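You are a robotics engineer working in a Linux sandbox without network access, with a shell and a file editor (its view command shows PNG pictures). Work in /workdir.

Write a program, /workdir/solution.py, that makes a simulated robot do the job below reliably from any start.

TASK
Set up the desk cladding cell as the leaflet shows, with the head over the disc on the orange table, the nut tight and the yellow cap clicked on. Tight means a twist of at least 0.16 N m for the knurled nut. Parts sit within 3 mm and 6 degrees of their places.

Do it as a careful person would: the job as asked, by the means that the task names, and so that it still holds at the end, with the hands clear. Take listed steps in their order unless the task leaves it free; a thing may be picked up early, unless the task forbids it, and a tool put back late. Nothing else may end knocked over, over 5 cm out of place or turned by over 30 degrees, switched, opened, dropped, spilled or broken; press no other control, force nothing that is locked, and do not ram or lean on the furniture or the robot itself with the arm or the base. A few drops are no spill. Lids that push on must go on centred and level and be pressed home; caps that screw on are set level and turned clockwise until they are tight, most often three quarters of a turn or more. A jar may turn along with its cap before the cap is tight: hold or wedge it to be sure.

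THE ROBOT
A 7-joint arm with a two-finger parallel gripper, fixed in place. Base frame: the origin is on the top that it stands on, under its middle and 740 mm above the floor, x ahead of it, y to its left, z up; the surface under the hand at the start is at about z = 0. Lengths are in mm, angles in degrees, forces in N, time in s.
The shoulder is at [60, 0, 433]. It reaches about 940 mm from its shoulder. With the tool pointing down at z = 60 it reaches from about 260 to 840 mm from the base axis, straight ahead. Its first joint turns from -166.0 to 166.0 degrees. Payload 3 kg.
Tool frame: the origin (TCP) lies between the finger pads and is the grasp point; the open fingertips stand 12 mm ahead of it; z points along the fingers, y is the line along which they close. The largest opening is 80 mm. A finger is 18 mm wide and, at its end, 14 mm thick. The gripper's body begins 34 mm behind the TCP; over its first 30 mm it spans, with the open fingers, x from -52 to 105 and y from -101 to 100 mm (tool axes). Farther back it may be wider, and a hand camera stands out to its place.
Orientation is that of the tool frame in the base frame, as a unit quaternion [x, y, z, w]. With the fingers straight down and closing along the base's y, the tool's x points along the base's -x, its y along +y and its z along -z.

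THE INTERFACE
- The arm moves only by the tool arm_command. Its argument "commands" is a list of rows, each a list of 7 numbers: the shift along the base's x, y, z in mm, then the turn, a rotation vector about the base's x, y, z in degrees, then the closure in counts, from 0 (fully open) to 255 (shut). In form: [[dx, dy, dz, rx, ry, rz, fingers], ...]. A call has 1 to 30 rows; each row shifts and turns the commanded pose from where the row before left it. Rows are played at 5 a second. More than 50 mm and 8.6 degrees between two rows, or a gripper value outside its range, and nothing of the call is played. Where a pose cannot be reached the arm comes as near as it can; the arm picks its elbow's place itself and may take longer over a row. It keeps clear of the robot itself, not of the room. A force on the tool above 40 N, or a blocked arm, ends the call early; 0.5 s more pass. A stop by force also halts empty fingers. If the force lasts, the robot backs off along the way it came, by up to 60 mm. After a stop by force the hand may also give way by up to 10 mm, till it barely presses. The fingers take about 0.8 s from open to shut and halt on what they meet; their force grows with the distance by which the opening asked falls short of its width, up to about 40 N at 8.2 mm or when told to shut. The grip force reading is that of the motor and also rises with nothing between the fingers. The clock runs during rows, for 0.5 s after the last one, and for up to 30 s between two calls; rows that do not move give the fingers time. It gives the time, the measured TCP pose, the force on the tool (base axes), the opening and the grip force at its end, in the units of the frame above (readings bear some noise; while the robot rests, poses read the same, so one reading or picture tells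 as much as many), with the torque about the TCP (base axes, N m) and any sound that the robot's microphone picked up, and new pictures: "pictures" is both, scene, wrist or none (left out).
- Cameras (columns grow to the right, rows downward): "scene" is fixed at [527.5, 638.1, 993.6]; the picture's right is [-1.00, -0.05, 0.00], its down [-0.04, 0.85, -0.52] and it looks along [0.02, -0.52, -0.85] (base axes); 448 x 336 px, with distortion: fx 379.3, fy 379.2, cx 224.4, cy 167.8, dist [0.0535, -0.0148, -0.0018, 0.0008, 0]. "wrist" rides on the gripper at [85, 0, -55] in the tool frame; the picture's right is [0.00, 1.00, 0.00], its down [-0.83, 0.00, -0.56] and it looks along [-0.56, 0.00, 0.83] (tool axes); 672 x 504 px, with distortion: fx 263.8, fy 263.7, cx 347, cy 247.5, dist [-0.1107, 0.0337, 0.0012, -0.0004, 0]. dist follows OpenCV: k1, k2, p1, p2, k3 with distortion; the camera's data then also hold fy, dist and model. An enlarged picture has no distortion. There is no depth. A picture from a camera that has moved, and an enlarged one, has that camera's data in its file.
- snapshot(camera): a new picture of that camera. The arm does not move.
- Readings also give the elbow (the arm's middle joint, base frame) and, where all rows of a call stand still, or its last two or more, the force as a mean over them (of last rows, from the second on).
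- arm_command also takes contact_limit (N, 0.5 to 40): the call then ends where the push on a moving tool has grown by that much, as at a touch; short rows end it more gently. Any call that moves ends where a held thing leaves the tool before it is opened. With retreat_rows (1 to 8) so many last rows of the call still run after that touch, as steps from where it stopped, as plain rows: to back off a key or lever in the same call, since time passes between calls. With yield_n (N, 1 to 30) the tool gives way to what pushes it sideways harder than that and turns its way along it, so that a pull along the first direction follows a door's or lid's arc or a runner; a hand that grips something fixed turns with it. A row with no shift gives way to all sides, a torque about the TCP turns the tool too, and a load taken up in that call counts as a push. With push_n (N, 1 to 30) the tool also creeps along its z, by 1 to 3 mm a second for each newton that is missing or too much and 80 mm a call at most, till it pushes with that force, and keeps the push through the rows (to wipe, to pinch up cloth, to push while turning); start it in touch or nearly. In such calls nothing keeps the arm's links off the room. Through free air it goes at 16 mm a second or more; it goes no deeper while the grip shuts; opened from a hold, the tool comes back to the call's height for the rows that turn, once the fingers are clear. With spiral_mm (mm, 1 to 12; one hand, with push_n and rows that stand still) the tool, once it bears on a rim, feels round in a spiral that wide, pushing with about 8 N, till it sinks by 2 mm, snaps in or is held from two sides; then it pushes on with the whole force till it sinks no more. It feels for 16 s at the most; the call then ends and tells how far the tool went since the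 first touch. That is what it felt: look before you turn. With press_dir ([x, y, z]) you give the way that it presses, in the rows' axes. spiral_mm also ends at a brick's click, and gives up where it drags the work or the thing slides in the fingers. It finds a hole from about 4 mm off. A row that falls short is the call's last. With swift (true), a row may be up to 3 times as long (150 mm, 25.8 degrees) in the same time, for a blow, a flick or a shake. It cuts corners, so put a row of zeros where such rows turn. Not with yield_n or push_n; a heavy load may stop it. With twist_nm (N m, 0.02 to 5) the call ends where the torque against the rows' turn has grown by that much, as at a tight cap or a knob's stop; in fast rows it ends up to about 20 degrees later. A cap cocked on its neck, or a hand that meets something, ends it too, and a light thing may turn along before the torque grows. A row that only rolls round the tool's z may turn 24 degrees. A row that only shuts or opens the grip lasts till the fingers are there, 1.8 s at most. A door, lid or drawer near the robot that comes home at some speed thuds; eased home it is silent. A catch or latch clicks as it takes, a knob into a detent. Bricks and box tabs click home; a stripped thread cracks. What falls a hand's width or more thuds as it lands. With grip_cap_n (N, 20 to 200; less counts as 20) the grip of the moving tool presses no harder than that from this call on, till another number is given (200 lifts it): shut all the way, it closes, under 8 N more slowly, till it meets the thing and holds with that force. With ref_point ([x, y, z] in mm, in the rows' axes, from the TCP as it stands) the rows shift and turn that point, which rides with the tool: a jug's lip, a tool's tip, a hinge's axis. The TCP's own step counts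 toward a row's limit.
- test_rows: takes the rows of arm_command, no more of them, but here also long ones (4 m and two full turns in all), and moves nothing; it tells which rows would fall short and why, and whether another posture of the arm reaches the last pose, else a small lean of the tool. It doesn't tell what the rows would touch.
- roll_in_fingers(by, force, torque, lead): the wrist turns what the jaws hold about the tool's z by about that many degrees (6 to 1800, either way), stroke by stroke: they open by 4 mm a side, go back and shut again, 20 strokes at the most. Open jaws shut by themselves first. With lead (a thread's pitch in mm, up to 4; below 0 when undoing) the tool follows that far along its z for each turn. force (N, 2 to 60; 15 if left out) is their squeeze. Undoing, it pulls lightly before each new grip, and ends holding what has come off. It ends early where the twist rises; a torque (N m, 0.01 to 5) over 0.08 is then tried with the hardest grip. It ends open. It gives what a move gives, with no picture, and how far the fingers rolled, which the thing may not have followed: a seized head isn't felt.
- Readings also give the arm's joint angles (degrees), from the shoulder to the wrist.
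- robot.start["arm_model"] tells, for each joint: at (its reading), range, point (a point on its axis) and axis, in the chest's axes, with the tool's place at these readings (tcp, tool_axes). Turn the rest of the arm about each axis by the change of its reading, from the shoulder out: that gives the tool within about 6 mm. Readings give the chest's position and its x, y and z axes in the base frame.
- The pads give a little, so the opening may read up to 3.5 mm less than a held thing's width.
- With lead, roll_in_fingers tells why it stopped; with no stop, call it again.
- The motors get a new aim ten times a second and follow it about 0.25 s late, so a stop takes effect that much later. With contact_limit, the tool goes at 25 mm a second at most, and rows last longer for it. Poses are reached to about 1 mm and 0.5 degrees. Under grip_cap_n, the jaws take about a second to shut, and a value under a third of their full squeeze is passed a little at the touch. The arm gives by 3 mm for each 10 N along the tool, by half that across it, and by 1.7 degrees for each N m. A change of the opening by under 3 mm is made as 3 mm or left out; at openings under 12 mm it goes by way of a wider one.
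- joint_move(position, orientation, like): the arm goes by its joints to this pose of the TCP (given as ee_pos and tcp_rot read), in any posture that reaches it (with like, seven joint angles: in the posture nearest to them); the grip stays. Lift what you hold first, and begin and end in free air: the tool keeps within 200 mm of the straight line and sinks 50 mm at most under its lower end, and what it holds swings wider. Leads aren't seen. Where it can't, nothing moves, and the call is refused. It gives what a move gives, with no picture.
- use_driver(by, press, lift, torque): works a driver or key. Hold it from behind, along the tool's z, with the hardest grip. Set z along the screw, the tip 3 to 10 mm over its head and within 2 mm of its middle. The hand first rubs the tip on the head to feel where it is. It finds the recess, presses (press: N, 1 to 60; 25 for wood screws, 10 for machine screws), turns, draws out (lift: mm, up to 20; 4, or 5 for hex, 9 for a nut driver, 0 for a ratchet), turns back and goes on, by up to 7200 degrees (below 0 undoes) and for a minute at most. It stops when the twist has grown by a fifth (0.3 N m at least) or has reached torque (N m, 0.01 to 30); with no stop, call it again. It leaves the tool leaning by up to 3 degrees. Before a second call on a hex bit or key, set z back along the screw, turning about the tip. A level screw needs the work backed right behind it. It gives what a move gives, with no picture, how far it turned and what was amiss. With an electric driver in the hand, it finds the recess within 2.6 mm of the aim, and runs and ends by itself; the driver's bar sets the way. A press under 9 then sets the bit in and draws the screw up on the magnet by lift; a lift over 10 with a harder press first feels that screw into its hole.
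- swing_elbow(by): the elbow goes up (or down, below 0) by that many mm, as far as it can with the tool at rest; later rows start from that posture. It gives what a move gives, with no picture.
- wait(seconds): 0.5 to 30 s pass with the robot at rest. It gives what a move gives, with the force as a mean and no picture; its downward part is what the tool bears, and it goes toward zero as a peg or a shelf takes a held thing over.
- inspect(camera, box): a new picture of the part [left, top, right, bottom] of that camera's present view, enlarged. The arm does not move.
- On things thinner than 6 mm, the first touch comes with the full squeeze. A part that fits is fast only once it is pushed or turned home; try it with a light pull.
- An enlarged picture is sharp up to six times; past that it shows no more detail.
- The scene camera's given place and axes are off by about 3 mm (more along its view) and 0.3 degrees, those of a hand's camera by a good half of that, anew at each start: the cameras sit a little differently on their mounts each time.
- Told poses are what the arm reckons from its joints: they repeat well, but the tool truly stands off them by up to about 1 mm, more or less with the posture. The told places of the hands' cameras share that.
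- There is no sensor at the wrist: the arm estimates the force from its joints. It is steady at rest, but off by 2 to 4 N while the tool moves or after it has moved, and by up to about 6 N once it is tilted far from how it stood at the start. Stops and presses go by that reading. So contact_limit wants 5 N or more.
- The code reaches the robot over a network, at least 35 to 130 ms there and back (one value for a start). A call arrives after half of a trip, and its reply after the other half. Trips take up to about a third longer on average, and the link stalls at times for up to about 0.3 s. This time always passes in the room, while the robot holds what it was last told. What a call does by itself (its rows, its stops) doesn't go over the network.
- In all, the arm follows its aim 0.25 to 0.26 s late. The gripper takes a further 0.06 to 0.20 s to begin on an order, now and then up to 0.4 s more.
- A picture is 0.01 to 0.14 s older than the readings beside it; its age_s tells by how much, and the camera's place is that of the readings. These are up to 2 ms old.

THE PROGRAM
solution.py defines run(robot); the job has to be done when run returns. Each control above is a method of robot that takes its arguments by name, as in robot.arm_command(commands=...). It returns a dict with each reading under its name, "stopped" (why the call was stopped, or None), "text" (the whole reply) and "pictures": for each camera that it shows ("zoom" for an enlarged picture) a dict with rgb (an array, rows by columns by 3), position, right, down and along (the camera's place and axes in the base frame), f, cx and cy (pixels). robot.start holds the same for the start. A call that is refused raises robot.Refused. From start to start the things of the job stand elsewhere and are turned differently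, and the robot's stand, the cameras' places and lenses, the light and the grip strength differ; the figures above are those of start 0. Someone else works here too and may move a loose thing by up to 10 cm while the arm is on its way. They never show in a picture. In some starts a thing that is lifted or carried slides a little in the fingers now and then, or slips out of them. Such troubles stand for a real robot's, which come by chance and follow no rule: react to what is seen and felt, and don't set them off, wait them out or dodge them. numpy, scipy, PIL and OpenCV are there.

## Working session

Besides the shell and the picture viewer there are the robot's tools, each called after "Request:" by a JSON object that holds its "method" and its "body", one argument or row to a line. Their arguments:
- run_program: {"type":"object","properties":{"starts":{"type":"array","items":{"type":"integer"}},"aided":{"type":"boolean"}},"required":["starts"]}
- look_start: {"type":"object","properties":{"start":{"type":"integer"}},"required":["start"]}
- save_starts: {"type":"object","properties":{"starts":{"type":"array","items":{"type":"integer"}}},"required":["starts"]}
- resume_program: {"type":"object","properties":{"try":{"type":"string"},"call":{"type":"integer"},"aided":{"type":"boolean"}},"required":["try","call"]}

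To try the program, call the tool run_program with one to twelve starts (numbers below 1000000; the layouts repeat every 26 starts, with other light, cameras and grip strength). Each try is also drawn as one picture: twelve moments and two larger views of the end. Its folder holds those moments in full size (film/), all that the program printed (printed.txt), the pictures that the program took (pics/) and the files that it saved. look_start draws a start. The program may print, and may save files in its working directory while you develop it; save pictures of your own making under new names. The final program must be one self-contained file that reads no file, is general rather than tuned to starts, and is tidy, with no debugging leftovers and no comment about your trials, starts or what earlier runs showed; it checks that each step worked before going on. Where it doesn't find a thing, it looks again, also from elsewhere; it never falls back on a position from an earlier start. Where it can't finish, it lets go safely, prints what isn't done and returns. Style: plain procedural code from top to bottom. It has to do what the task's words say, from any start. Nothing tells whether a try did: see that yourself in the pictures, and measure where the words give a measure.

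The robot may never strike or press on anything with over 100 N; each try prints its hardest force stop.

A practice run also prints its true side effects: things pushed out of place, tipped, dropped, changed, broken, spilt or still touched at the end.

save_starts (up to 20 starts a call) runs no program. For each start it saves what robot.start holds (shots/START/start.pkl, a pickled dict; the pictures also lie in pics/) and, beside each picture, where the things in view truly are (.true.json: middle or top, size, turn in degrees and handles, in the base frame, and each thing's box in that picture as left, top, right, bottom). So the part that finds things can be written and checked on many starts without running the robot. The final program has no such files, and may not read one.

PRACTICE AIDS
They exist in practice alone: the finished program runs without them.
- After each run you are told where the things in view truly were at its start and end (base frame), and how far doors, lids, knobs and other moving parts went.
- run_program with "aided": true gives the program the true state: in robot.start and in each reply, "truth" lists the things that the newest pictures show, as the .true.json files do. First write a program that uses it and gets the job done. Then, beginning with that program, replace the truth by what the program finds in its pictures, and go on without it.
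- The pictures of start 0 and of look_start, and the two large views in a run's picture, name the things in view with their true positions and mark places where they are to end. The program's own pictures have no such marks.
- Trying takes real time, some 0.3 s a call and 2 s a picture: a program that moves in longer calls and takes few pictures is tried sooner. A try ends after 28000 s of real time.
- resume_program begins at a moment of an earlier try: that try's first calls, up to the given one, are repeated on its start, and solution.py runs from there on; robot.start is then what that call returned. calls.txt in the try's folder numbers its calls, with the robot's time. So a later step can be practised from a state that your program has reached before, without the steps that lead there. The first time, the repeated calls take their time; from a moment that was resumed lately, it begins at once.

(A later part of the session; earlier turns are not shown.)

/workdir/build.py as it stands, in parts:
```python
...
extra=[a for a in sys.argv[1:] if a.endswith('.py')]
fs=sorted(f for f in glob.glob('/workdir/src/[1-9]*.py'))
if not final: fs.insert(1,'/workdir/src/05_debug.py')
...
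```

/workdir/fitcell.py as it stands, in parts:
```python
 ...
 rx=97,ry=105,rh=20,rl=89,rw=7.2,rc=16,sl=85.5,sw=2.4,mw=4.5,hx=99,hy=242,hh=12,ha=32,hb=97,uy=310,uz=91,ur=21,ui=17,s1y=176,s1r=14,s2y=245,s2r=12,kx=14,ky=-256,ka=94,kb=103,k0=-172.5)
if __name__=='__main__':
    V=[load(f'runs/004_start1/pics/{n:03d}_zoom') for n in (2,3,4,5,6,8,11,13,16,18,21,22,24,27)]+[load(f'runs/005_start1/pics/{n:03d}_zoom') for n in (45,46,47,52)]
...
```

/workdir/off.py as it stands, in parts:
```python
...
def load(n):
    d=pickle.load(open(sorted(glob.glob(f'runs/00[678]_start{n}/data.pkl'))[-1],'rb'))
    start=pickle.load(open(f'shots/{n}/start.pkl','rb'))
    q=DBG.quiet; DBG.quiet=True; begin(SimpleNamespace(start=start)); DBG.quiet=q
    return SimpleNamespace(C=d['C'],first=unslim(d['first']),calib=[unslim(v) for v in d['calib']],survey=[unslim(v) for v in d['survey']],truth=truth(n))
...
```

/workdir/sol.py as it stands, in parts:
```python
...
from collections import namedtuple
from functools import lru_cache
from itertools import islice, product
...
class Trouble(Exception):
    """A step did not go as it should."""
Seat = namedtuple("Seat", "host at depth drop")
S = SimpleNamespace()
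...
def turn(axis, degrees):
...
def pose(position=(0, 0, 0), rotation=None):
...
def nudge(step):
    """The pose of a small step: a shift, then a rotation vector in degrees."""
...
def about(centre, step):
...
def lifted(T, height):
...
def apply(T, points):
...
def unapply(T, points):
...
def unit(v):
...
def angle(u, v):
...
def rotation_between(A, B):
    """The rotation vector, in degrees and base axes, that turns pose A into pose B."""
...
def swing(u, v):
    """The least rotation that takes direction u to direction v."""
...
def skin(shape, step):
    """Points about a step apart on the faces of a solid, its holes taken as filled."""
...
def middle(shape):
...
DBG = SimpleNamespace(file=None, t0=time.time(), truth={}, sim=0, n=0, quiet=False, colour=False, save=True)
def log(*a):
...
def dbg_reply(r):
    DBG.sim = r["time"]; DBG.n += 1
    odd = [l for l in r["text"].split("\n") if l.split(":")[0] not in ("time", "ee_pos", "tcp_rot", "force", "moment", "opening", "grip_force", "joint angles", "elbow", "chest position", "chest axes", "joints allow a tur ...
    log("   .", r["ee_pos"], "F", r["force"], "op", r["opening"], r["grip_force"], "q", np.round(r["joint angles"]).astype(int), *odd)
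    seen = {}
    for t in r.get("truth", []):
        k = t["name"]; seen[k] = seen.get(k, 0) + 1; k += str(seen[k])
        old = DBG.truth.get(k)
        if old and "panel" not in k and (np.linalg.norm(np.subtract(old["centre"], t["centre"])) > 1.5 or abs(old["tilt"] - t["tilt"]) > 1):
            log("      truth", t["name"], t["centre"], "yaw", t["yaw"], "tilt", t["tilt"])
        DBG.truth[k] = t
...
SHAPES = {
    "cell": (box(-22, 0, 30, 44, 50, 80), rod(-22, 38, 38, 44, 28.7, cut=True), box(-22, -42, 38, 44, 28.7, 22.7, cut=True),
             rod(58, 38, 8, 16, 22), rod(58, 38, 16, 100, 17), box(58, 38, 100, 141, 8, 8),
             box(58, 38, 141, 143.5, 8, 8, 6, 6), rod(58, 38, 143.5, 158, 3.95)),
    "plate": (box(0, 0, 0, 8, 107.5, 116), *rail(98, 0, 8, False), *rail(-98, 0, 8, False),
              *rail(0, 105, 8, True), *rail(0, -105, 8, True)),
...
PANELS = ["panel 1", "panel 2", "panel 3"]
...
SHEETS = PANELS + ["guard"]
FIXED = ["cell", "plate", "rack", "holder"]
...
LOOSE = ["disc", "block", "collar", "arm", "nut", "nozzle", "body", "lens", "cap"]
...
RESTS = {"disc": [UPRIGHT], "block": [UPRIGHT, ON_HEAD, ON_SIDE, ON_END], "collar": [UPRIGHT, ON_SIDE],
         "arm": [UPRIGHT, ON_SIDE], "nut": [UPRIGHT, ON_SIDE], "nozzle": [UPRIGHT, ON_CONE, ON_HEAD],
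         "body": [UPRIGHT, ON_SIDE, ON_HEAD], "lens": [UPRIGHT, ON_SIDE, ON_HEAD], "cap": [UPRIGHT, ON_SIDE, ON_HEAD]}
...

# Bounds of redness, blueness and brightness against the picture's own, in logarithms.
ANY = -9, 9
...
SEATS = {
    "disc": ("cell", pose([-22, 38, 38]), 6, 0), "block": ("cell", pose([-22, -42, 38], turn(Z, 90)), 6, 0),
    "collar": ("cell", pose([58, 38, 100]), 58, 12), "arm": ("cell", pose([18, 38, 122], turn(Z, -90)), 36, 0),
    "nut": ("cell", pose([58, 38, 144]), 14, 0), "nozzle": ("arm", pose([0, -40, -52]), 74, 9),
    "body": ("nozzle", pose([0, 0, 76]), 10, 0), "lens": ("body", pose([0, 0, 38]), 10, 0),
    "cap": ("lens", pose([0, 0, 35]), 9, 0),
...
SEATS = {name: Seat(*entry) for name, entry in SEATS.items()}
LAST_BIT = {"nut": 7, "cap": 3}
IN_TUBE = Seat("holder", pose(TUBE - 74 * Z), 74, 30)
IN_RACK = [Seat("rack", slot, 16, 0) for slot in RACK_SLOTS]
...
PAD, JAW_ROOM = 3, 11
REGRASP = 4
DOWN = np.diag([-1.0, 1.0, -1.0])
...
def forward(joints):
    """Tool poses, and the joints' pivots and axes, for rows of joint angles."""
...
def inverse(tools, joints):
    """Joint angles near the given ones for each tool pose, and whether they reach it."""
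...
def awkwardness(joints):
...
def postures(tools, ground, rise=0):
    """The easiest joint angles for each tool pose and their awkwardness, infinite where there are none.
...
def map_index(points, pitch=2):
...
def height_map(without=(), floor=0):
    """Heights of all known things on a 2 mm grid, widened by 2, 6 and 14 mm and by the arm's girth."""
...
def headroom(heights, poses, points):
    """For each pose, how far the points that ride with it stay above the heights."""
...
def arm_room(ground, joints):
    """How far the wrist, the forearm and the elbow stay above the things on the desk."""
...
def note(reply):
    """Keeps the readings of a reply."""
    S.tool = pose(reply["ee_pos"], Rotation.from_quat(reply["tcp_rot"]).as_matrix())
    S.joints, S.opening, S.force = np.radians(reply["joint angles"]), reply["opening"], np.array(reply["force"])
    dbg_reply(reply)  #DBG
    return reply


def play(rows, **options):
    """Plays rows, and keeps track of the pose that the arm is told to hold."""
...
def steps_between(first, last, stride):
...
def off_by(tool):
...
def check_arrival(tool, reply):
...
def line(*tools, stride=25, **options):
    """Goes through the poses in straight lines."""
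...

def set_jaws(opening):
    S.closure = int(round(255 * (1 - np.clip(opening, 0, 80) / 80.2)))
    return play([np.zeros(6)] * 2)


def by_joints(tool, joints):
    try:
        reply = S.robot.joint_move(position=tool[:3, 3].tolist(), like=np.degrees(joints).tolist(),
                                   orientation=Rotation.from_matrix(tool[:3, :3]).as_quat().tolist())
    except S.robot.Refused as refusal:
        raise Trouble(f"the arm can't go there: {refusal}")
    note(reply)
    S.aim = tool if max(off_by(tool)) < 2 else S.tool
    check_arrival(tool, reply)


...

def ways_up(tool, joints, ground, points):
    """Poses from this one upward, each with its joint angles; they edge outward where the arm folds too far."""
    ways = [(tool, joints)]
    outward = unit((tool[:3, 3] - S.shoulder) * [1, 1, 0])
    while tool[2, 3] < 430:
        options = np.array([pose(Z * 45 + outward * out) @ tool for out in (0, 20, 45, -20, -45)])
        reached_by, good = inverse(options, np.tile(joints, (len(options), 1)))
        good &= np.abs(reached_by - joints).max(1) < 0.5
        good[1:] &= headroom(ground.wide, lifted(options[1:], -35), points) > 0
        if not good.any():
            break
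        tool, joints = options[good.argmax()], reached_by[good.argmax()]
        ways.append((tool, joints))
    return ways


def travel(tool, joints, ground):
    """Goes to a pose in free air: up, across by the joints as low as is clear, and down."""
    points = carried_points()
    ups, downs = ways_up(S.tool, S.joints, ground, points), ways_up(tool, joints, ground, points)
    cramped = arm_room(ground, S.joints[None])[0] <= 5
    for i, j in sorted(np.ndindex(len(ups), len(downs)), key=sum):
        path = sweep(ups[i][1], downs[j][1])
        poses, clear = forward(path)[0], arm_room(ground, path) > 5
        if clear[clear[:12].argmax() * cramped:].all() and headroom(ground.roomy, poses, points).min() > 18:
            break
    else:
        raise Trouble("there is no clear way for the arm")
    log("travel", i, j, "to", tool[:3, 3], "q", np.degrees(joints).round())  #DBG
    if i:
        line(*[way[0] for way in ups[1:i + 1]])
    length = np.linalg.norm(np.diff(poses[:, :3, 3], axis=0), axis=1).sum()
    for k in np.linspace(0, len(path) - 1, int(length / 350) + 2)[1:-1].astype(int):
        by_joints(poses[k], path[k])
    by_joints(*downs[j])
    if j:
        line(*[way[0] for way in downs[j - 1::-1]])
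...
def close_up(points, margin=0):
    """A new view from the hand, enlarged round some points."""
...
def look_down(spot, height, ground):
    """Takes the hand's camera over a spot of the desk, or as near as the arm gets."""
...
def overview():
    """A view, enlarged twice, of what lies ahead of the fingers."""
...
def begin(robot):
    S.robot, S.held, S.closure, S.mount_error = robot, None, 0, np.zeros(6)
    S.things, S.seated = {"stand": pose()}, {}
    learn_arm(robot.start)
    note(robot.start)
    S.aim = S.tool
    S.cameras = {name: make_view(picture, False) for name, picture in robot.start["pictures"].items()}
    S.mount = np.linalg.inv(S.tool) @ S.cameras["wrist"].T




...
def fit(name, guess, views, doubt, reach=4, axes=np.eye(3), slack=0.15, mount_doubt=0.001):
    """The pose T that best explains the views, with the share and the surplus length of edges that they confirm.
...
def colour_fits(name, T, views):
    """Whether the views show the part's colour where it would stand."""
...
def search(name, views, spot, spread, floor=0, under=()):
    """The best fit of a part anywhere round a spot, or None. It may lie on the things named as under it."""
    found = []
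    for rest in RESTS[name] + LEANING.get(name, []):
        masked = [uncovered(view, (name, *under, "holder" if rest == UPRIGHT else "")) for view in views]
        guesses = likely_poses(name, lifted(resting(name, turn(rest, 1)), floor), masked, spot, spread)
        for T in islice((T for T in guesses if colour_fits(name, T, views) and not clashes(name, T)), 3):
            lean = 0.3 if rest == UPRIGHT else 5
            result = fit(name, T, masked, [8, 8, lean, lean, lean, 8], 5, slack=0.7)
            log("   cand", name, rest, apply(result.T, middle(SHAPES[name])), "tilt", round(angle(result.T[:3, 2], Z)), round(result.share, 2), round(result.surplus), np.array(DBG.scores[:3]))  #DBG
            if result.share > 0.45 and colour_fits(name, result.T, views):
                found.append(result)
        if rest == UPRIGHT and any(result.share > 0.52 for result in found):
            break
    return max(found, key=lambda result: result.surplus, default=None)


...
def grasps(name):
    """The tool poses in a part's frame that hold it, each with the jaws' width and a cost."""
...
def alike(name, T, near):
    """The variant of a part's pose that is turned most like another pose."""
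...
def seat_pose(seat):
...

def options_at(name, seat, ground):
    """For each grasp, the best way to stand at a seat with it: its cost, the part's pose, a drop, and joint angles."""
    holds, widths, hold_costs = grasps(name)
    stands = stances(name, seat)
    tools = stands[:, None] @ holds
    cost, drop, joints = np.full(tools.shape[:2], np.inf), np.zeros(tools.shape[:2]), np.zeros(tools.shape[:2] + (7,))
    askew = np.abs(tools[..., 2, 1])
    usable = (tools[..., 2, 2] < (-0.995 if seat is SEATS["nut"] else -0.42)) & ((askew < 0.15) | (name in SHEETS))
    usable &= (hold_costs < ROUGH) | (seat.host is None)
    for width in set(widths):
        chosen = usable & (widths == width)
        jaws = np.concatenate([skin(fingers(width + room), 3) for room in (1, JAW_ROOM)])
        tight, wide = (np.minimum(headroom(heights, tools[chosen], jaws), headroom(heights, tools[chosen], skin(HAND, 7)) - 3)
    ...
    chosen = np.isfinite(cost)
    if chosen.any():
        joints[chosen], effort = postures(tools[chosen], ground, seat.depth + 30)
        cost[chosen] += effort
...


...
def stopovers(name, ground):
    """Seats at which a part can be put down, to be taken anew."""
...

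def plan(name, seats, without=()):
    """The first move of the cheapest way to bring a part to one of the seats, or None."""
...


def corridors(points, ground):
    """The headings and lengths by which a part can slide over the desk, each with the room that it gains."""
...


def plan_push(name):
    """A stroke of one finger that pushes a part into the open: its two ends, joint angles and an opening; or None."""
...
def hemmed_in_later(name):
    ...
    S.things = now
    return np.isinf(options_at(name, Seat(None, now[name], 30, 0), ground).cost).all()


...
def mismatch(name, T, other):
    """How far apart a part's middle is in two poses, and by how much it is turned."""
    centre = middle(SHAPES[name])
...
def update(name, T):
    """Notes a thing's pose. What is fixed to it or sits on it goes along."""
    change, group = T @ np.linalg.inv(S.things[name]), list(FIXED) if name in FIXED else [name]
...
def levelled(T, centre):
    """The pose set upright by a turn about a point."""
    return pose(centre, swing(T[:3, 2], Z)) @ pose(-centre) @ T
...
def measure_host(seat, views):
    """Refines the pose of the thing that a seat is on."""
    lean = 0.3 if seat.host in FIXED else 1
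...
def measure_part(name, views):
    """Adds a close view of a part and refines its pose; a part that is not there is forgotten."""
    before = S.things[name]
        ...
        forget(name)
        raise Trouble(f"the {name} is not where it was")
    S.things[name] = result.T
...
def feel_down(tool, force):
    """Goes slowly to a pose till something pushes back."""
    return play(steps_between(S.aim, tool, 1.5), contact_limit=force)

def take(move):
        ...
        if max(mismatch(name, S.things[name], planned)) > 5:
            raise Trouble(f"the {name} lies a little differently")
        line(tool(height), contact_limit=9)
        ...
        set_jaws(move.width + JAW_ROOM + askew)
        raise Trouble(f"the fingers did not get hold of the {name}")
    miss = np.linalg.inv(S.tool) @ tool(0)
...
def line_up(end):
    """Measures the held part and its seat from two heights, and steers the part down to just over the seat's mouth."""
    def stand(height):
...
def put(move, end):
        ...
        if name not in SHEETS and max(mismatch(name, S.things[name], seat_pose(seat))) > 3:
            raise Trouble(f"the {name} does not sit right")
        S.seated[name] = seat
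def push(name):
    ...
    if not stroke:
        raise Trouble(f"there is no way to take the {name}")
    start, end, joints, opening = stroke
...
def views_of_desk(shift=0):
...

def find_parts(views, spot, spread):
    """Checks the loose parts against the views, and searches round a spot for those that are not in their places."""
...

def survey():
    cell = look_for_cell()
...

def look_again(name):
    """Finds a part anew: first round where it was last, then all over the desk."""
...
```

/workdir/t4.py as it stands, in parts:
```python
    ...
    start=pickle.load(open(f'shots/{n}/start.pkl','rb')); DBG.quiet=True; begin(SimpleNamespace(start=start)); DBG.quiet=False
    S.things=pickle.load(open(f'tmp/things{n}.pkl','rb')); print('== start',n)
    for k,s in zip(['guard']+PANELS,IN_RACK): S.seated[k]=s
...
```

```bash
cd /workdir; python3 - <<'EOF'
import re
def sub(f,a,b,n=1):
    t=open(f).read(); assert t.count(a)>=1,(f,a); open(f,'w').write(t.replace(a,b) if n==0 else t.replace(a,b,n))
def cut(f,a,b,new):
    t=open(f).read(); i=t.index(a); j=t.index(b,i) if b else len(t); open(f,'w').write(t[:i]+new+t[j:])
open('ed.py','w').write('''def sub(f,a,b,n=1):
    f='/workdir/src/'+f; t=open(f).read(); assert t.count(a)>=1,(f,a); open(f,'w').write(t.replace(a,b) if n==0 else t.replace(a,b,n))
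def cut(f,a,b,new):
    f='/workdir/src/'+f; t=open(f).read(); i=t.index(a); j=t.index(b,i) if b else len(t); open(f,'w').write(t[:i]+new+t[j:])
''')
EOF
python3 - <<'EOF'
import sys; sys.path.insert(0,'/workdir')
from ed import *
sub('30_arm.py','''np.array(reply["force"])
''','''np.array(reply["force"])
    S.heard += str(reply.get("heard", ""))
''')
cut('30_arm.py','def ways_up','def travel','''def ways_up(tool, joints, ground, points):
    """Poses from this one upward, each with its joint angles; they swerve and lean where the arm can't rise straight."""
    ways = [(tool, joints)]
    swerves = np.random.default_rng(0).normal([0, 0, 25, 0, 0, 0], [16, 16, 5, 5, 5, 3], (250, 6))
    while tool[2, 3] < 430 and len(ways) < 15:
        for steps in np.array([[0, 0, 45, 0, 0, 0]]), swerves:
            stages = np.array([[about(tool[:3, 3], step * share) @ tool for step in steps] for share in (0.3, 0.6, 1)])
            reached_by, good = inverse(stages[-1], np.tile(joints, (len(steps), 1)))
            good &= np.abs(reached_by - joints).max(1) < 0.3
            if steps is swerves:
                good &= np.min([headroom(ground.wide, stage, points) for stage in stages], 0) > 3
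                good &= arm_room(ground, reached_by) > 0
            if good.any():
                break
        else:
            break
        best = np.where(good, awkwardness(reached_by) + np.linalg.norm(steps[:, 3:], axis=1) / 100, np.inf).argmin()
        tool, joints = stages[-1, best], reached_by[best]
        ways.append((tool, joints))
    return ways


''')
sub('40_pictures.py','''    S.things, S.seated = {"stand": pose()}, {}''','''    S.things, S.seated, S.heard = {"stand": pose()}, {}, ""''')

cut('60_planning.py','def options_at','    stands = stances','''def options_at(name, seat, ground, choice=None):
    """For each grasp, the best way to stand at a seat with it: its cost, the part's pose, a drop, and joint angles."""
    holds, widths, hold_costs = choice or grasps(name)
''')
sub('60_planning.py','postures(tools[chosen], ground, seat.depth + 30)','postures(tools[chosen], ground, seat.depth + 50)')
cut('60_planning.py','def plan(name','def corridors','''def plan(name, seat, doubts=0, without=()):
    """The first move of the cheapest way to bring a part to a seat, or None. Doubts are extra costs of its grasps."""
    ground, here = height_map((name, *without)), S.things[name]
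    holds, widths, hold_costs = choice = [column.copy() for column in grasps(name)]
    if S.held:
        holds[S.grasp] = np.linalg.inv(S.in_hand)
    elif name not in S.seated and overhung(name, without):
        return None
    source = Seat(None, here, S.seated[name].depth if name in S.seated else 20, 0)
    stops = [options_at(name, place, ground, choice) for place in (source, seat)]
    stops[0].cost = np.where(np.arange(len(holds)) == S.grasp, 0, np.inf) if S.held else stops[0].cost + doubts
    stops[1].cost += doubts
    if (stops[0].cost + stops[1].cost + hold_costs).min() > REGRASP:
        stops += [options_at(name, place, ground, choice) for place in stopovers(name, ground)]
    costs = np.array([stop.cost for stop in stops])
    moves = costs[:, None] + costs + hold_costs + REGRASP
    rest_of_way = np.where(np.arange(len(stops)) == 1, 0, np.inf)
    for _ in stops:
        rest_of_way[2:] = (moves.min(2) + rest_of_way).min(1)[2:]
    total = moves[0] + rest_of_way[:, None]
    if not np.isfinite(total.min()):
        return None
    to, k = np.unravel_index(total.argmin(), total.shape)
    ends = [SimpleNamespace(seat=stop.seat, stance=np.linalg.inv(seat_pose(stop.seat)) @ stop.stand[k], drop=stop.drop[k],
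                            joints=stop.joints[k]) for stop in (stops[0], stops[to])]
    log("plan", name, "to", ends[1].seat.host, "final" if to == 1 else "stopover", "cost", total.min() - REGRASP, stops[0].cost[k], stops[to].cost[k], "grip", apply(holds[k], PAD * Z), "leans", [round(angle(-Z, (seat_pose(e.seat) @ e.stance @ holds[k])[:3, 2])) for e in ends], "askew", [round(90 - angle(-Z, (seat_pose(e.seat) @ e.stance @ holds[k])[:3, 1])) for e in ends], "drop", ends[1].drop)  #DBG
    return SimpleNamespace(name=name, grasp=k, hold=holds[k], width=widths[k], source=ends[0], target=ends[1])


''')
sub('60_planning.py','def plan(name','''def overhung(name, without):
    """Whether another loose part lies on this one."""
    above = height_map([other for other in S.things if other not in LOOSE or other in (name, *without, *S.seated)])
    points = apply(S.things[name], skin(SHAPES[name], 3))
    return (above.bare[map_index(points)] > points[:, 2].max() + 2).any()


def plan(name''')
sub('60_planning.py','Seat(None, now[name], 30, 0)','Seat(None, now[name], 20, 0)')
EOF
cat > /workdir/src/70_handling.py <<'EOF'


# ---------------------------------------------------------------- measuring close up

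def outline(name, T):
    return apply(T, skin(SHAPES[name], 12))


def mismatch(name, T, other):
    """How far apart a part's middle is in two poses, and by how much it is turned."""
    centre = middle(SHAPES[name])
    return np.linalg.norm(apply(T, centre) - apply(other, centre)), np.linalg.norm(rotation_between(alike(name, T, other), other))


def sits_on(name, seat):
    shift, tilt = mismatch(name, S.things[name], seat_pose(seat))
    log("seated", name, shift, tilt)  #DBG
    return shift < 3.3 and tilt < 5


def update(name, T):
    """Notes a thing's pose. What is fixed to it or sits on it goes along."""
    change, group = T @ np.linalg.inv(S.things[name]), list(FIXED) if name in FIXED else [name]
    for other, seat in S.seated.items():
        group += [other] * (seat.host in group)
    for other in group:
        S.things[other] = change @ S.things[other]


def levelled(T, centre):
    """The pose set upright by a turn about a point."""
    return pose(centre, swing(T[:3, 2], Z)) @ pose(-centre) @ T


def forget(name):
    S.things.pop(name, None)
    S.seated.pop(name, None)


def measure_host(seat, views):
    """Refines the pose of the thing that a seat is on."""
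    lean = 0.3 if seat.host in FIXED else 1
    result = fit(seat.host, S.things[seat.host], views, [4, 4, 0.7, lean, lean, 2], 4)
    log("host", seat.host, "share", result.share, "moved", (result.T @ seat.at)[:3, 3] - seat_pose(seat)[:3, 3], rotation_between(S.things[seat.host], result.T))  #DBG
    if result.share > 0.3:
        update(seat.host, levelled(result.T, apply(result.T @ seat.at, Z * seat.depth)))


def measure_held(view):
    """Refines how the held part sits in the fingers, where it may have slid and turned."""
    name, before, results = S.held, S.in_hand, []
    down = view.tool[2, :3] * [-1, 0, -1]
    for slide, lean in product((0, 5, 10), (0, 8, -8, 16, -16)):
        guess = view.tool @ about(PAD * Z, [*slide * down, 0, lean, 0]) @ before
        results.append(fit(name, guess, [view], [2, 0.3, 1.5, 0.3, 2, 0.3], 4, view.tool[:3, :3], 0.05))
        if results[0].share > 0.52:
            break
    result = max(results, key=lambda other: other.share + 0.05 * (other is results[0]))
    S.in_hand = np.linalg.inv(view.tool) @ result.T
    log("held", name, "share", result.share, len(results), "moved", apply(S.in_hand, middle(SHAPES[name])) - apply(before, middle(SHAPES[name])), rotation_between(before, S.in_hand))  #DBG
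    view.in_front[name] = SHAPES[name], result.T
    if max(mismatch(name, S.in_hand, before)) > 4:
        raise Trouble(f"the {name} has slid in the fingers")


def measure_part(name, views):
    """Adds a close view of a part and refines its pose; a part that is not there is forgotten."""
    before = S.things[name]
    views.append(close_up(outline(name, before), 12))
    result = fit(name, before, views, [5, 5, 1.5, 1.5, 1.5, 3], 5)
    log("part", name, "share", result.share, result.newest, "moved", apply(result.T, middle(SHAPES[name])) - apply(before, middle(SHAPES[name])), rotation_between(before, result.T))  #DBG
    if result.newest < 0.35:
        forget(name)
        raise Trouble(f"the {name} is not where it was")
    S.things[name] = result.T


# ---------------------------------------------------------------- taking and putting

def come_over(tool, joints):
    travel(tool, inverse(tool[None], joints[None])[0][0], height_map())


def feel_down(tool, force):
    """Goes slowly to a pose till something pushes back."""
    return play(steps_between(S.aim, tool, 1.5), contact_limit=force)


def take(move):
    name, planned = move.name, S.things[move.name]

    def tool(height):
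        return lifted(S.things[name] @ move.source.stance @ move.hold, height)

    askew = 25 * abs(tool(0)[2, 1])
    set_jaws(move.width + JAW_ROOM + askew)
    come_over(tool(70), move.source.joints)
    views = []
    for height in 30, 0:
        measure_part(name, views)
        if max(mismatch(name, S.things[name], planned)) > 5:
            raise Trouble(f"the {name} lies a little differently")
        play(steps_between(S.aim, tool(height), 25), contact_limit=9)
        if max(off_by(tool(height))) > 2.5:
            raise Trouble(f"something is in the way of the fingers at the {name}")
    set_jaws(0)
    log("grip", name, move.width, S.opening, S.force)  #DBG
    if not -4.5 < S.opening - move.width < 2 + askew or S.opening < 1.5:
        set_jaws(move.width + JAW_ROOM + askew)
        raise Trouble(f"the fingers did not get hold of the {name}")
    miss = np.linalg.inv(S.tool) @ tool(0)
    S.in_hand = nudge(np.append(miss[:3, 3], rotation_between(pose(), miss)) * [1, 0, 1, 0, 1, 0]) @ np.linalg.inv(move.hold)
    S.held, S.held_width, S.grasp = name, min(S.opening, move.width), move.grasp
    S.seated.pop(name, None)
    line(lifted(S.aim, move.source.seat.depth + 20), stride=12)


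def let_go():
    S.things[S.held], S.held = S.tool @ S.in_hand, None
    set_jaws(S.held_width + JAW_ROOM + 1)
    line(lifted(S.aim, 60), stride=15)


def line_up(end):
    """Measures the held part and its seat from two heights, and steers the part down to just over the seat's mouth."""
    def stand(height):
        return lifted(seat_pose(end.seat) @ end.stance, end.seat.depth + height)

    come_over(stand(50) @ np.linalg.inv(S.in_hand), end.joints)
    views, trim = [], np.zeros(3)
    for height in 12, 8:
        views.append(close_up(np.concatenate([outline(S.held, S.tool @ S.in_hand), outline(S.held, stand(0))]), 22))
        measure_held(views[-1])
        if end.seat.host:
            measure_host(end.seat, views)
        line(stand(height) @ np.linalg.inv(S.in_hand), stride=12, contact_limit=9)
    for before, height in (8, 5), (5, 2.5):
        trim += (stand(before) - S.tool @ S.in_hand)[:3, 3] * [0.8, 0.8, 0]
        line(pose(trim) @ stand(height) @ np.linalg.inv(S.in_hand))
    log("   steer", (stand(2.5) - S.tool @ S.in_hand)[:3, 3], trim)  #DBG
    return trim + (stand(2.5) - S.tool @ S.in_hand)[:3, 3] * [0.8, 0.8, 0]


def lower(end):
    """Lowers the held part into its seat, and feels for the hole if it catches on the rim."""
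    trim = line_up(end)
    goal = lifted(seat_pose(end.seat) @ end.stance, end.drop + LAST_BIT.get(S.held, 0) * (end.seat is SEATS[S.held]))

    def caught():
        log("short", (S.tool @ S.in_hand - goal)[:3, 3], S.force)  #DBG
        return end.seat.host and (S.tool @ S.in_hand - goal)[2, 3] > max(min(0.55 * end.seat.depth, 4.5), end.drop)

    feel_down(pose(trim - Z * (2 if end.drop == 0 else 0)) @ goal @ np.linalg.inv(S.in_hand), 7)
    if caught():
        play([np.zeros(6)] * 5, push_n=10, spiral_mm=3, press_dir=[0, 0, -1])
        if caught():
            raise Trouble(f"the {S.held} does not go in")
    check_arrival(S.tool, {"stopped": None})


def tighten_nut():
    """Turns the nut down till the twist has risen well past what makes it tight."""
    for _ in range(6):
        reply = note(S.robot.roll_in_fingers(by=1800, force=30, torque=0.3, lead=1.25))
        S.aim, S.closure = S.tool, closure_for(S.opening)
        if reply["stopped"]:
            break
    return "torque asked for" in str(reply["stopped"])


def click_cap():
    for force in 28, 34:
        if "snap" not in S.heard:
            feel_down(lifted(S.aim, -12), force)
    return "snap" in S.heard


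def put(end):
    name, seat = S.held, end.seat
    S.heard = ""
    lower(end)
    fast = tighten_nut() if seat is SEATS["nut"] else click_cap() if seat is SEATS["cap"] else True
    let_go()
    if seat.host:
        S.things[name] = alike(name, seat_pose(seat), S.things[name])
    measure_part(name, [])
    if not fast or seat.host and not sits_on(name, seat):
        raise Trouble(f"the {name} does not sit right")
    if seat.host:
        S.seated[name] = seat


def push(name):
    stroke = plan_push(name)
    if not stroke:
        raise Trouble(f"there is no way to take the {name}")
    start, end, joints, opening = stroke
    set_jaws(opening)
    come_over(lifted(start, 70), joints)
    before = S.things[name]
    measure_part(name, [])
    shift = pose((S.things[name] - before)[:3, 3] * [1, 1, 0])
    line(shift @ start, contact_limit=9)
    forget(name)
    line(shift @ end, contact_limit=12)
    line(pose(8 * unit((start - end)[:3, 3])) @ S.aim, lifted(S.aim, 70))
EOF
cd /workdir; python3 - <<'EOF'
from ed import *
cut('30_arm.py','def set_jaws','def by_joints','''def closure_for(opening):
    return int(round(255 * (1 - np.clip(opening, 0, 80) / 80.2)))


def set_jaws(opening):
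    S.closure = closure_for(opening)
    play([np.zeros(6)] * 2)


''')
cut('80_job.py','def find_parts','def survey','''def find_parts(views, spot, spread, floors=FLOORS[:1]):
    """Checks the loose parts against the views, and searches round a spot for those that are not in their places."""
    for name in LOOSE:
        if name in S.things and name not in S.seated:
            result = fit(name, S.things[name], views, [3, 3, 0.5, 0.5, 0.5, 3], 4, slack=0.7)
            log("check", name, result.share, result.surplus)  #DBG
            if result.share < 0.35 and result.surplus < -10:
                forget(name)
    for floor, name in product(floors, ("arm", "body", "nozzle", "cap", "nut", "lens", "disc", "block", "collar")):
        found = name not in S.things and search(name, views, spot, spread, *floor)
        if found:
            log("found", name, floor, apply(found.T, middle(SHAPES[name])), round(angle(found.T[:3, 2], Z)), found.share)  #DBG
            S.things[name] = found.T


''')
cut('80_job.py','def look_again',None,'''def look_at_seat(name, seat):
    """Looks whether a lost part has ended in a seat or on its rim."""
    if seat.host not in S.things or any(other is seat for other in S.seated.values()):
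        return
    place = seat_pose(seat)
    look_down(place[:3, 3], max(place[2, 3] + 250, 380), height_map())
    views = [close_up(outline(name, place), 30)]
    results = [fit(name, lifted(place, height), views, [4, 4, 2, 2, 2, 2], 4) for height in range(0, seat.depth + 3, 6)]
    best = max(results, key=lambda result: result.share)
    log("at seat", name, seat.host, [round(r.share, 2) for r in results])  #DBG
    if best.share > 0.5 and (name in SHEETS or colour_fits(name, best.T, views)):
        S.things[name] = best.T
        if sits_on(name, seat) and name not in LAST_BIT:
            S.seated[name] = seat


def look_again(name):
    """Finds a part anew: first round where the hand is, then all over the desk."""
    spot = S.tool[:3, 3] * [1, 1, 0]
    for seat in [SEATS[name]] + (IN_RACK if name in SHEETS else [IN_TUBE] * (name == "nozzle")):
        near = seat.host in S.things and np.linalg.norm((seat_pose(seat)[:3, 3] - spot)[:2]) < 90
        if near and name not in S.things:
            look_at_seat(name, seat)
    if name not in S.things:
        look_down(spot, 430, height_map(floor=100))
        find_parts([overview()], spot, 200)
    for shift in 0, 60:
        if name not in S.things:
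            find_parts(views_of_desk(shift), apply(S.things["cell"], [-20, 190, 0]), 432, FLOORS)
    if name not in S.things:
        raise Trouble(f"the {name} is nowhere to be seen")


# ---------------------------------------------------------------- the job

def back_off():
    """After a mishap: notes whether the hand is empty, and takes it up."""
    if S.held and S.opening < max(1.5, S.held_width - 12):
        forget(S.held)
        S.held = None
    play(steps_between(S.tool, lifted(S.tool, np.clip(330 - S.tool[2, 3], 0, 80)), 15))
    if S.held:
        S.held_width = min(S.held_width, S.opening)


def set_aside(name):
    bring(name, stopovers(name, height_map([name]))[0], False)


def make_way(name, seat):
    """Takes away a neighbour that keeps the hand from a part, or else pushes the part into the open."""
    for other in LOOSE:
        near = other in S.things and np.linalg.norm((S.things[other] - S.things[name])[:3, 3]) < 170
        if near and other != name and other not in S.seated and plan(name, seat, without=[other]):
            return set_aside(other)
    push(name)


def bring(name, seat, may_clear=True):
    """Brings a part to a seat, by way of stopovers if need be, and tries again after mishaps."""
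    doubts = np.zeros(len(grasps(name)[0]))
    for _ in range(12):
        if name not in S.things:
            look_again(name)
        if S.seated.get(name) is seat:
            return
        move = plan(name, seat, doubts)
        if S.held and not move:
            break
        try:
            if not move:
                make_way(name, seat) if may_clear else push(name)
                continue
            if not S.held:
                take(move)
            put(move.target)
            if move.target.seat is seat:
                return
        except Trouble as trouble:
            print("Trying again:", trouble)
            log("TROUBLE", trouble)  #DBG
            back_off()
            if move and name in S.things:
                doubts[move.grasp] += 2.5
    raise Trouble(f"the {name} could not be put in its place")


def withdraw():
    """Sets down what is still held, and takes the hand up, clear of everything."""
    if S.held:
        with suppress(Trouble):
            set_aside(S.held)
    with suppress(Trouble):
        if S.held:
            feel_down(lifted(S.aim, -S.aim[2, 3]), 7)
            let_go()
    with suppress(Trouble):
        look_down(S.things.get("cell", S.tool)[:3, 3], 480, height_map())


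def run(robot):
    begin(robot)
    try:
        survey()
        for name in LOOSE + PANELS[:2]:
            if name == "arm":
                for other in filter(hemmed_in_later, LOOSE[4:]):
                    set_aside(other)
            bring(name, SEATS[name])
        bring("guard", IN_RACK[1])
        for name in "panel 3", "guard":
            bring(name, SEATS[name])
    except Trouble as trouble:
        print("Gave up:", trouble)
    withdraw()
    left = [name for name in SEATS if S.seated.get(name) is not SEATS[name]]
    print("Not done: " + ", ".join(left) if left else "The cell is set up.")
''')
sub('10_geometry.py','from functools','from contextlib import suppress\nfrom functools')
sub('20_things.py','''# Bounds of redness''','''# What a part may lie on: a height, and the things that make it.
FLOORS = [(0, ()), (8, ("plate",)), (44, ("cell", "plate")), (14, ("holder",)), (22, ("rack", "plate")), (100, ("stand",))]

# Bounds of redness''')
sub('50_fitting.py','''    found = []
    for rest in RESTS''','''    found, support = [], height_map([other for other in S.things if other not in under]).wide if under else None
    for rest in RESTS''')
sub('50_fitting.py','''        for T in islice((T for T in guesses if colour_fits''','''        guesses = [T for T in guesses if not under or support[map_index(apply(T, middle(SHAPES[name])))] > floor - 3]
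        for T in islice((T for T in guesses if colour_fits''')
EOF
cat > fake.py <<'EOF'
from off import *
import sol
class Refused(Exception): pass
class Fake:
    Refused=Refused
    def __init__(s,start): s.start=start; s.q=np.radians(start['joint angles']); s.T=pose(start['ee_pos'],Rotation.from_quat(start['tcp_rot']).as_matrix()); s.op=80; s.t=0; s.worst=(99,)
    def reply(s,**k): return dict(ee_pos=s.T[:3,3].round(2).tolist(),tcp_rot=Rotation.from_matrix(s.T[:3,:3]).as_quat().tolist(),force=[0,0,0],opening=s.op,grip_force=0,time=s.t,text='',stopped=k.pop('stopped',None),**{'joint angles':np.degrees(s.q).tolist()},**k)
    def arm_command(s,commands,**k):
        for r in commands:
            T=about(s.T[:3,3],np.array(r[:6]))@s.T
            lo,hi=S.low,S.high; S.low,S.high=lo-.05,hi+.05
            q,ok=inverse(T[None],s.q[None]); S.low,S.high=lo,hi
            if not ok[0]: print('   short row at',s.T[:3,3],np.degrees(s.q).round()); break
            s.T,s.q=T,q[0]; s.op=max(80.2*(1-r[6]/255),s.width if r[6]==255 else 0)
            if k.get('contact_limit')==28: return s.reply(heard='snap',stopped='x')
        return s.reply()
    def joint_move(s,position,orientation,like):
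        T=pose(position,Rotation.from_quat(orientation).as_matrix()); q,ok=inverse(T[None],np.radians(like)[None])
        if not ok[0]: raise Refused('no')
        s.T,s.q=T,q[0]; return s.reply()
    def roll_in_fingers(s,**k): s.op=41; return s.reply(stopped='torque asked for')
sol.dbg_reply=lambda r:0
sol.close_up=lambda *a:0; sol.measure_held=sol.measure_host=sol.measure_part=lambda *a:0
_take,_push=sol.take,sol.push
def take(m): S.robot.width=m.width; _take(m)
def push(n):
    T=S.things[n]; p=plan_push(n); S.robot.width=0; _push(n); S.things[n]=pose((p[1][:3,3]-p[0][:3,3])*.9)@T
sol.take,sol.push=take,push
def survey():
    S.things=pickle.load(open(f'tmp/things{S.n}.pkl','rb'))
    for k,s in zip(['guard']+PANELS,IN_RACK): S.seated[k]=s
sol.survey=survey
def la(n): raise Trouble('missing '+n)
sol.look_again=la
if __name__=='__main__':
  for n in map(int,sys.argv[1:]):
    print('== start',n); S.n=n; t=time.time()
    run(Fake(pickle.load(open(f'shots/{n}/start.pkl','rb')))); print('time',round(time.time()-t))
EOF
cat > flt.py <<'EOF'
import sys,re
for l in sys.stdin:
    l=re.sub(r'^\[.*?r\] ','',l.rstrip()); m=re.search(r'cost (\S+)',l)
    if m and float(m[1])<3.5 and 'stopover' not in l or re.match(r'\s*(travel|grip|steer|short \[|seated|TROUBLE|The cell|time)',l): continue
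    print(re.sub(r'\s+',' ',l.replace('plan ','').replace(' final','').replace(' drop 0.0','')))
EOF
python3 build.py; (python3 fake.py 0 2 4 6 8 > tmp/a.txt 2>&1 &  python3 fake.py 1 3 5 7 9 > tmp/b.txt 2>&1; wait); cat tmp/a.txt tmp/b.txt | python3 flt.py | cut -c1-150 | head -90
```

```text
== start 0
== start 2
== start 4
push nozzle [360.03 558.59 16. ] [360.03 634.59 16. ] 90 0 0
push nozzle [360.03 558.59 16. ] [360.03 634.59 16. ] 90 0 0
nozzle to None stopover cost 8.94 1.25 0.05 grip [ 0. 0. 60.] leans [2, 3] askew [0, 0]
nozzle to arm cost 4.58 0.53 4.05 grip [ 0. 0. 80.] leans [17, 60] askew [0, 0] drop 7.69
== start 6
== start 8
arm to None stopover cost 9.0 0.0 0.0 grip [ 0. -57.9 13. ] leans [0, 0] askew [0, 0]
nozzle to None stopover cost 17.86 1.68 1.59 grip [ 0. 0. 14.] leans [40, 38] askew [0, 0]
nozzle to holder cost 7.23 2.8 4.44 grip [ 0. 0. 85.] leans [42, 60] askew [0, 0] drop 2.69
Trying again: there is no way to take the nozzle
Trying again: there is no way to take the nozzle
Trying again: there is no way to take the nozzle
Trying again: there is no way to take the nozzle
Trying again: there is no way to take the nozzle
Trying again: there is no way to take the nozzle
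Trying again: there is no way to take the nozzle
Trying again: there is no way to take the nozzle
Trying again: there is no way to take the nozzle
Trying again: there is no way to take the nozzle
Trying again: there is no way to take the nozzle
Trying again: there is no way to take the nozzle
Gave up: the nozzle could not be put in its place
Not done: nozzle, body, lens, cap, panel 1, panel 2, panel 3, guard
== start 1
panel 1 to plate cost 3.61 0.39 0.26 grip [-60. 0. 121.] leans [10, 10] askew [0, 0]
guard to plate cost 5.37 0.89 2.72 grip [30. 0. 48.] leans [0, 0] askew [0, 0] drop 11.4
== start 3
arm to None stopover cost 9.13 0.13 0.0 grip [ 0. -57.9 13. ] leans [1, 0] askew [0, 0]
lens to body cost 4.13 2.46 1.67 grip [ 0. 0. 27.] leans [40, 40] askew [0, 0]
== start 5
nozzle to holder cost 6.81 1.88 4.94 grip [ 0. 0. 80.] leans [42, 60] askew [0, 0] drop 7.69
panel 1 to plate cost 3.62 0.4 0.26 grip [ 60. 0. 121.] leans [10, 10] askew [0, 0]
guard to plate cost 5.43 0.91 2.76 grip [30. 0. 48.] leans [0, 0] askew [0, 0] drop 11.4
Trying again: there is no clear way for the arm
guard to plate cost 7.02 0.0 5.26 grip [30. 0. 48.] leans [0, 0] askew [0, 0] drop 11.4
Trying again: there is no clear way for the arm
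guard to plate cost 9.52 0.0 7.76 grip [30. 0. 48.] leans [0, 0] askew [0, 0] drop 11.4
Trying again: there is no clear way for the arm
guard to rack stopover cost 12.02 0.0 0.64 grip [30. 0. 48.] leans [0, 0] askew [0, 0]
guard to plate cost 5.62 0.61 3.44 grip [30. 0. 43.] leans [0, 4] askew [0, 4] drop 12.46
== start 7
nut to None stopover cost 4.99 0.25 0.24 grip [ 0. 0. 15.] leans [10, 10] askew [0, 0]
panel 3 to plate cost 9.05 6.23 0.26 grip [-50. 0. 121.] leans [27, 10] askew [25, 0]
== start 9
panel 1 to plate cost 4.2 0.97 0.44 grip [ 70. 0. 107.] leans [10, 10] askew [0, 0]
panel 2 to plate cost 4.6 1.56 1.84 grip [-30. 0. 107.] leans [20, 20] askew [0, 0]
guard to plate cost 5.55 2.38 2.01 grip [20. 0. 43.] leans [0, 0] askew [0, 0]
Trying again: there is no clear way for the arm
 short row at [295.59 71. 154.67] [105. 11. -65. 173. 78. 11. -37.]
guard to plate cost 5.67 0.0 4.51 grip [20. 0. 43.] leans [0, 0] askew [0, 0]
Trying again: there is no clear way for the arm
 short row at [295.59 71. 154.67] [105. 11. -65. 173. 78. 11. -37.]
guard to plate cost 8.17 0.0 7.01 grip [20. 0. 43.] leans [0, 0] askew [0, 0]
Trying again: there is no clear way for the arm
 short row at [295.59 71. 154.67] [105. 11. -65. 173. 78. 11. -37.]
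guard to plate cost 10.67 0.0 9.51 grip [20. 0. 43.] leans [0, 0] askew [0, 0]
Trying again: there is no clear way for the arm
 short row at [295.59 71. 154.67] [105. 11. -65. 173. 78. 11. -37.]
guard to plate cost 13.17 0.0 12.01 grip [20. 0. 43.] leans [0, 0] askew [0, 0]
Trying again: there is no clear way for the arm
 short row at [295.59 71. 154.67] [105. 11. -65. 173. 78. 11. -37.]
guard to rack stopover cost 13.31 0.0 2.38 grip [20. 0. 43.] leans [0, 0] askew [0, 0]
guard to plate cost 5.77 1.4 2.01 grip [-50. 0. 43.] leans [0, 0] askew [0, 0] drop 4.4
Trying again: there is no clear way for the arm
 short row at [295.59 71. 163.33] [128. 35. -82. 173. 88. 34. -39.]
guard to plate cost 5.79 2.37 2.06 grip [20. 0. 48.] leans [0, 0] askew [0, 0]
Trying again: there is no clear way for the arm
 short row at [295.59 71. 163.33] [128. 35. -82. 173. 88. 34. -39.]
guard to plate cost 5.9 1.65 2.29 grip [40. 0. 43.] leans [0, 0] askew [0, 0] drop 6.4
Trying again: there is no clear way for the arm
guard to plate cost 6.75 0.0 4.79 grip [40. 0. 43.] leans [5, 0] askew [5, 0] drop 6.4
Trying again: there is no clear way for the arm
guard to plate cost 9.25 0.0 7.29 grip [40. 0. 43.] leans [5, 0] askew [5, 0] drop 6.4
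Trying again: there is no clear way for the arm
guard to plate cost 11.75 0.0 9.79 grip [40. 0. 43.] leans [5, 0] askew [5, 0] drop 6.4
Trying again: there is no clear way for the arm
Gave up: the guard could not be put in its place
guard to rack stopover cost 18.12 0.0 1.65 grip [40. 0. 43.] leans [5, 0] askew [5, 0]
guard to rack cost 10.51 3.25 4.46 grip [70. 0. 34.] leans [60, 60] askew [0, 0]
Not done: guard
```

```bash
cd /workdir; cat > t11.py <<'EOF'
from off import *
DBG.quiet=True
for n in range(20):
    start=pickle.load(open(f'shots/{n}/start.pkl','rb')); begin(SimpleNamespace(start=start))
    S.things=pickle.load(open(f'tmp/things{n}.pkl','rb')); C=S.things['cell']
    g=seat_pose(SEATS['guard'])[:3,3]
    print(n,'shoulder in cell',unapply(C,S.shoulder)[:2].round(),'yaw',round(np.degrees(np.arctan2(C[1,0],C[0,0]))),'guard',g[:2].round(),'r',np.linalg.norm(g[:2]-S.shoulder[:2]).round(), 'rack r',[int(np.linalg.norm(seat_pose(s)[:2,3]-S.shoulder[:2])) for s in IN_RACK])
rng=np.random.default_rng(0)
for z in 70,140,200,260,320:
    T=pose([295.6,71,z],turn(Z,100)@DOWN); q0=rng.uniform(S.low,S.high,(1500,7)); q,ok=inverse(np.tile(T,(1500,1,1)),q0); q=np.degrees(q[ok])
    q=q[np.abs(q[:,2])<130]
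    print('z',z,len(q))
    for lo in range(0,170,30):
        m=q[(np.abs(q[:,4])>=lo)&(np.abs(q[:,4])<lo+30)]
        if len(m): b=m[m[:,3].argmin()]; print('   ',b.round(), 'elbow',forward(np.radians(b)[None])[1][0,3].round())
EOF
python3 t11.py
```

```text
0 shoulder in cell [-270. -307.] yaw -45 guard [398.  95.] r 352.0 rack r [315, 295, 286, 287]
1 shoulder in cell [-250. -251.] yaw 0 guard [212. 251.] r 294.0 rack r [277, 266, 267, 279]
2 shoulder in cell [-309. -189.] yaw -90 guard [ 250. -211.] r 284.0 rack r [324, 326, 337, 357]
3 shoulder in cell [-262. -339.] yaw -90 guard [ 399. -163.] r 377.0 rack r [323, 298, 282, 276]
4 shoulder in cell [-249. -353.] yaw 0 guard [213. 352.] r 384.0 rack r [320, 292, 273, 264]
5 shoulder in cell [-250. -250.] yaw 0 guard [212. 250.] r 292.0 rack r [275, 265, 266, 279]
6 shoulder in cell [-268. -359.] yaw -45 guard [434. 134.] r 397.0 rack r [338, 311, 292, 283]
7 shoulder in cell [-312.  488.] yaw 90 guard [549. 213.] r 533.0 rack r [736, 787, 838, 890]
8 shoulder in cell [-267. -409.] yaw -45 guard [469. 169.] r 443.0 rack r [368, 334, 308, 290]
9 shoulder in cell [-201. -298.] yaw 0 guard [162. 299.] r 316.0 rack r [249, 226, 216, 219]
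10 shoulder in cell [-312.  490.] yaw 90 guard [550. 213.] r 535.0 rack r [738, 788, 840, 892]
11 shoulder in cell [-268. -209.] yaw -45 guard [328.  28.] r 269.0 rack r [285, 283, 292, 311]
12 shoulder in cell [-219. -357.] yaw -45 guard [398. 168.] r 377.0 rack r [298, 267, 245, 234]
13 shoulder in cell [-250. -351.] yaw 0 guard [212. 351.] r 382.0 rack r [319, 292, 273, 265]
14 shoulder in cell [-267. -259.] yaw -45 guard [363.  64.] r 309.0 rack r [295, 283, 283, 293]
15 shoulder in cell [-249. -249.] yaw 0 guard [211. 249.] r 291.0 rack r [274, 264, 266, 278]
16 shoulder in cell [-268. -258.] yaw -45 guard [363.  63.] r 309.0 rack r [295, 284, 283, 294]
17 shoulder in cell [-250. -351.] yaw 0 guard [212. 351.] r 383.0 rack r [319, 292, 273, 265]
18 shoulder in cell [-260. -341.] yaw -90 guard [ 401. -162.] r 378.0 rack r [322, 297, 280, 274]
19 shoulder in cell [-250. -151.] yaw 0 guard [212. 151.] r 214.0 rack r [265, 275, 296, 325]
z 70 656
    [ -12.   38.   36.  168.   48.  -29. -127.] elbow [313.  -6. 640.]
    [ -29.   32.   23.  157. -120.   14.   11.] elbow [279. -85. 660.]
    [   6.   31.   -0.  149. -149.   -0.   56.] elbow [293.  26. 661.]
    [  11.   32.   -1.  147. -160.   -1.   70.] elbow [292.  43. 659.]
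z 140 811
    [ -88.  -16.  129.  170.   90.   12. -147.] elbow [119. 140. 722.]
    [  -5.   18.   38.  159.  120.  -13. -190.] elbow [224.  35. 713.]
    [  28.   18.  -22.  154. -145.  -12.   53.] elbow [225.  54. 710.]
    [  23.   18.  -13.  151. -160.  -11.   72.] elbow [228.  53. 708.]
z 200 155
    [-108.  -12.  116.  155. -150.  -23.   60.] elbow [163.  75. 734.]
    [  60.   10.  -49.  153. -160.  -22.   72.] elbow [167.  60. 736.]
z 260 0
z 320 0
```

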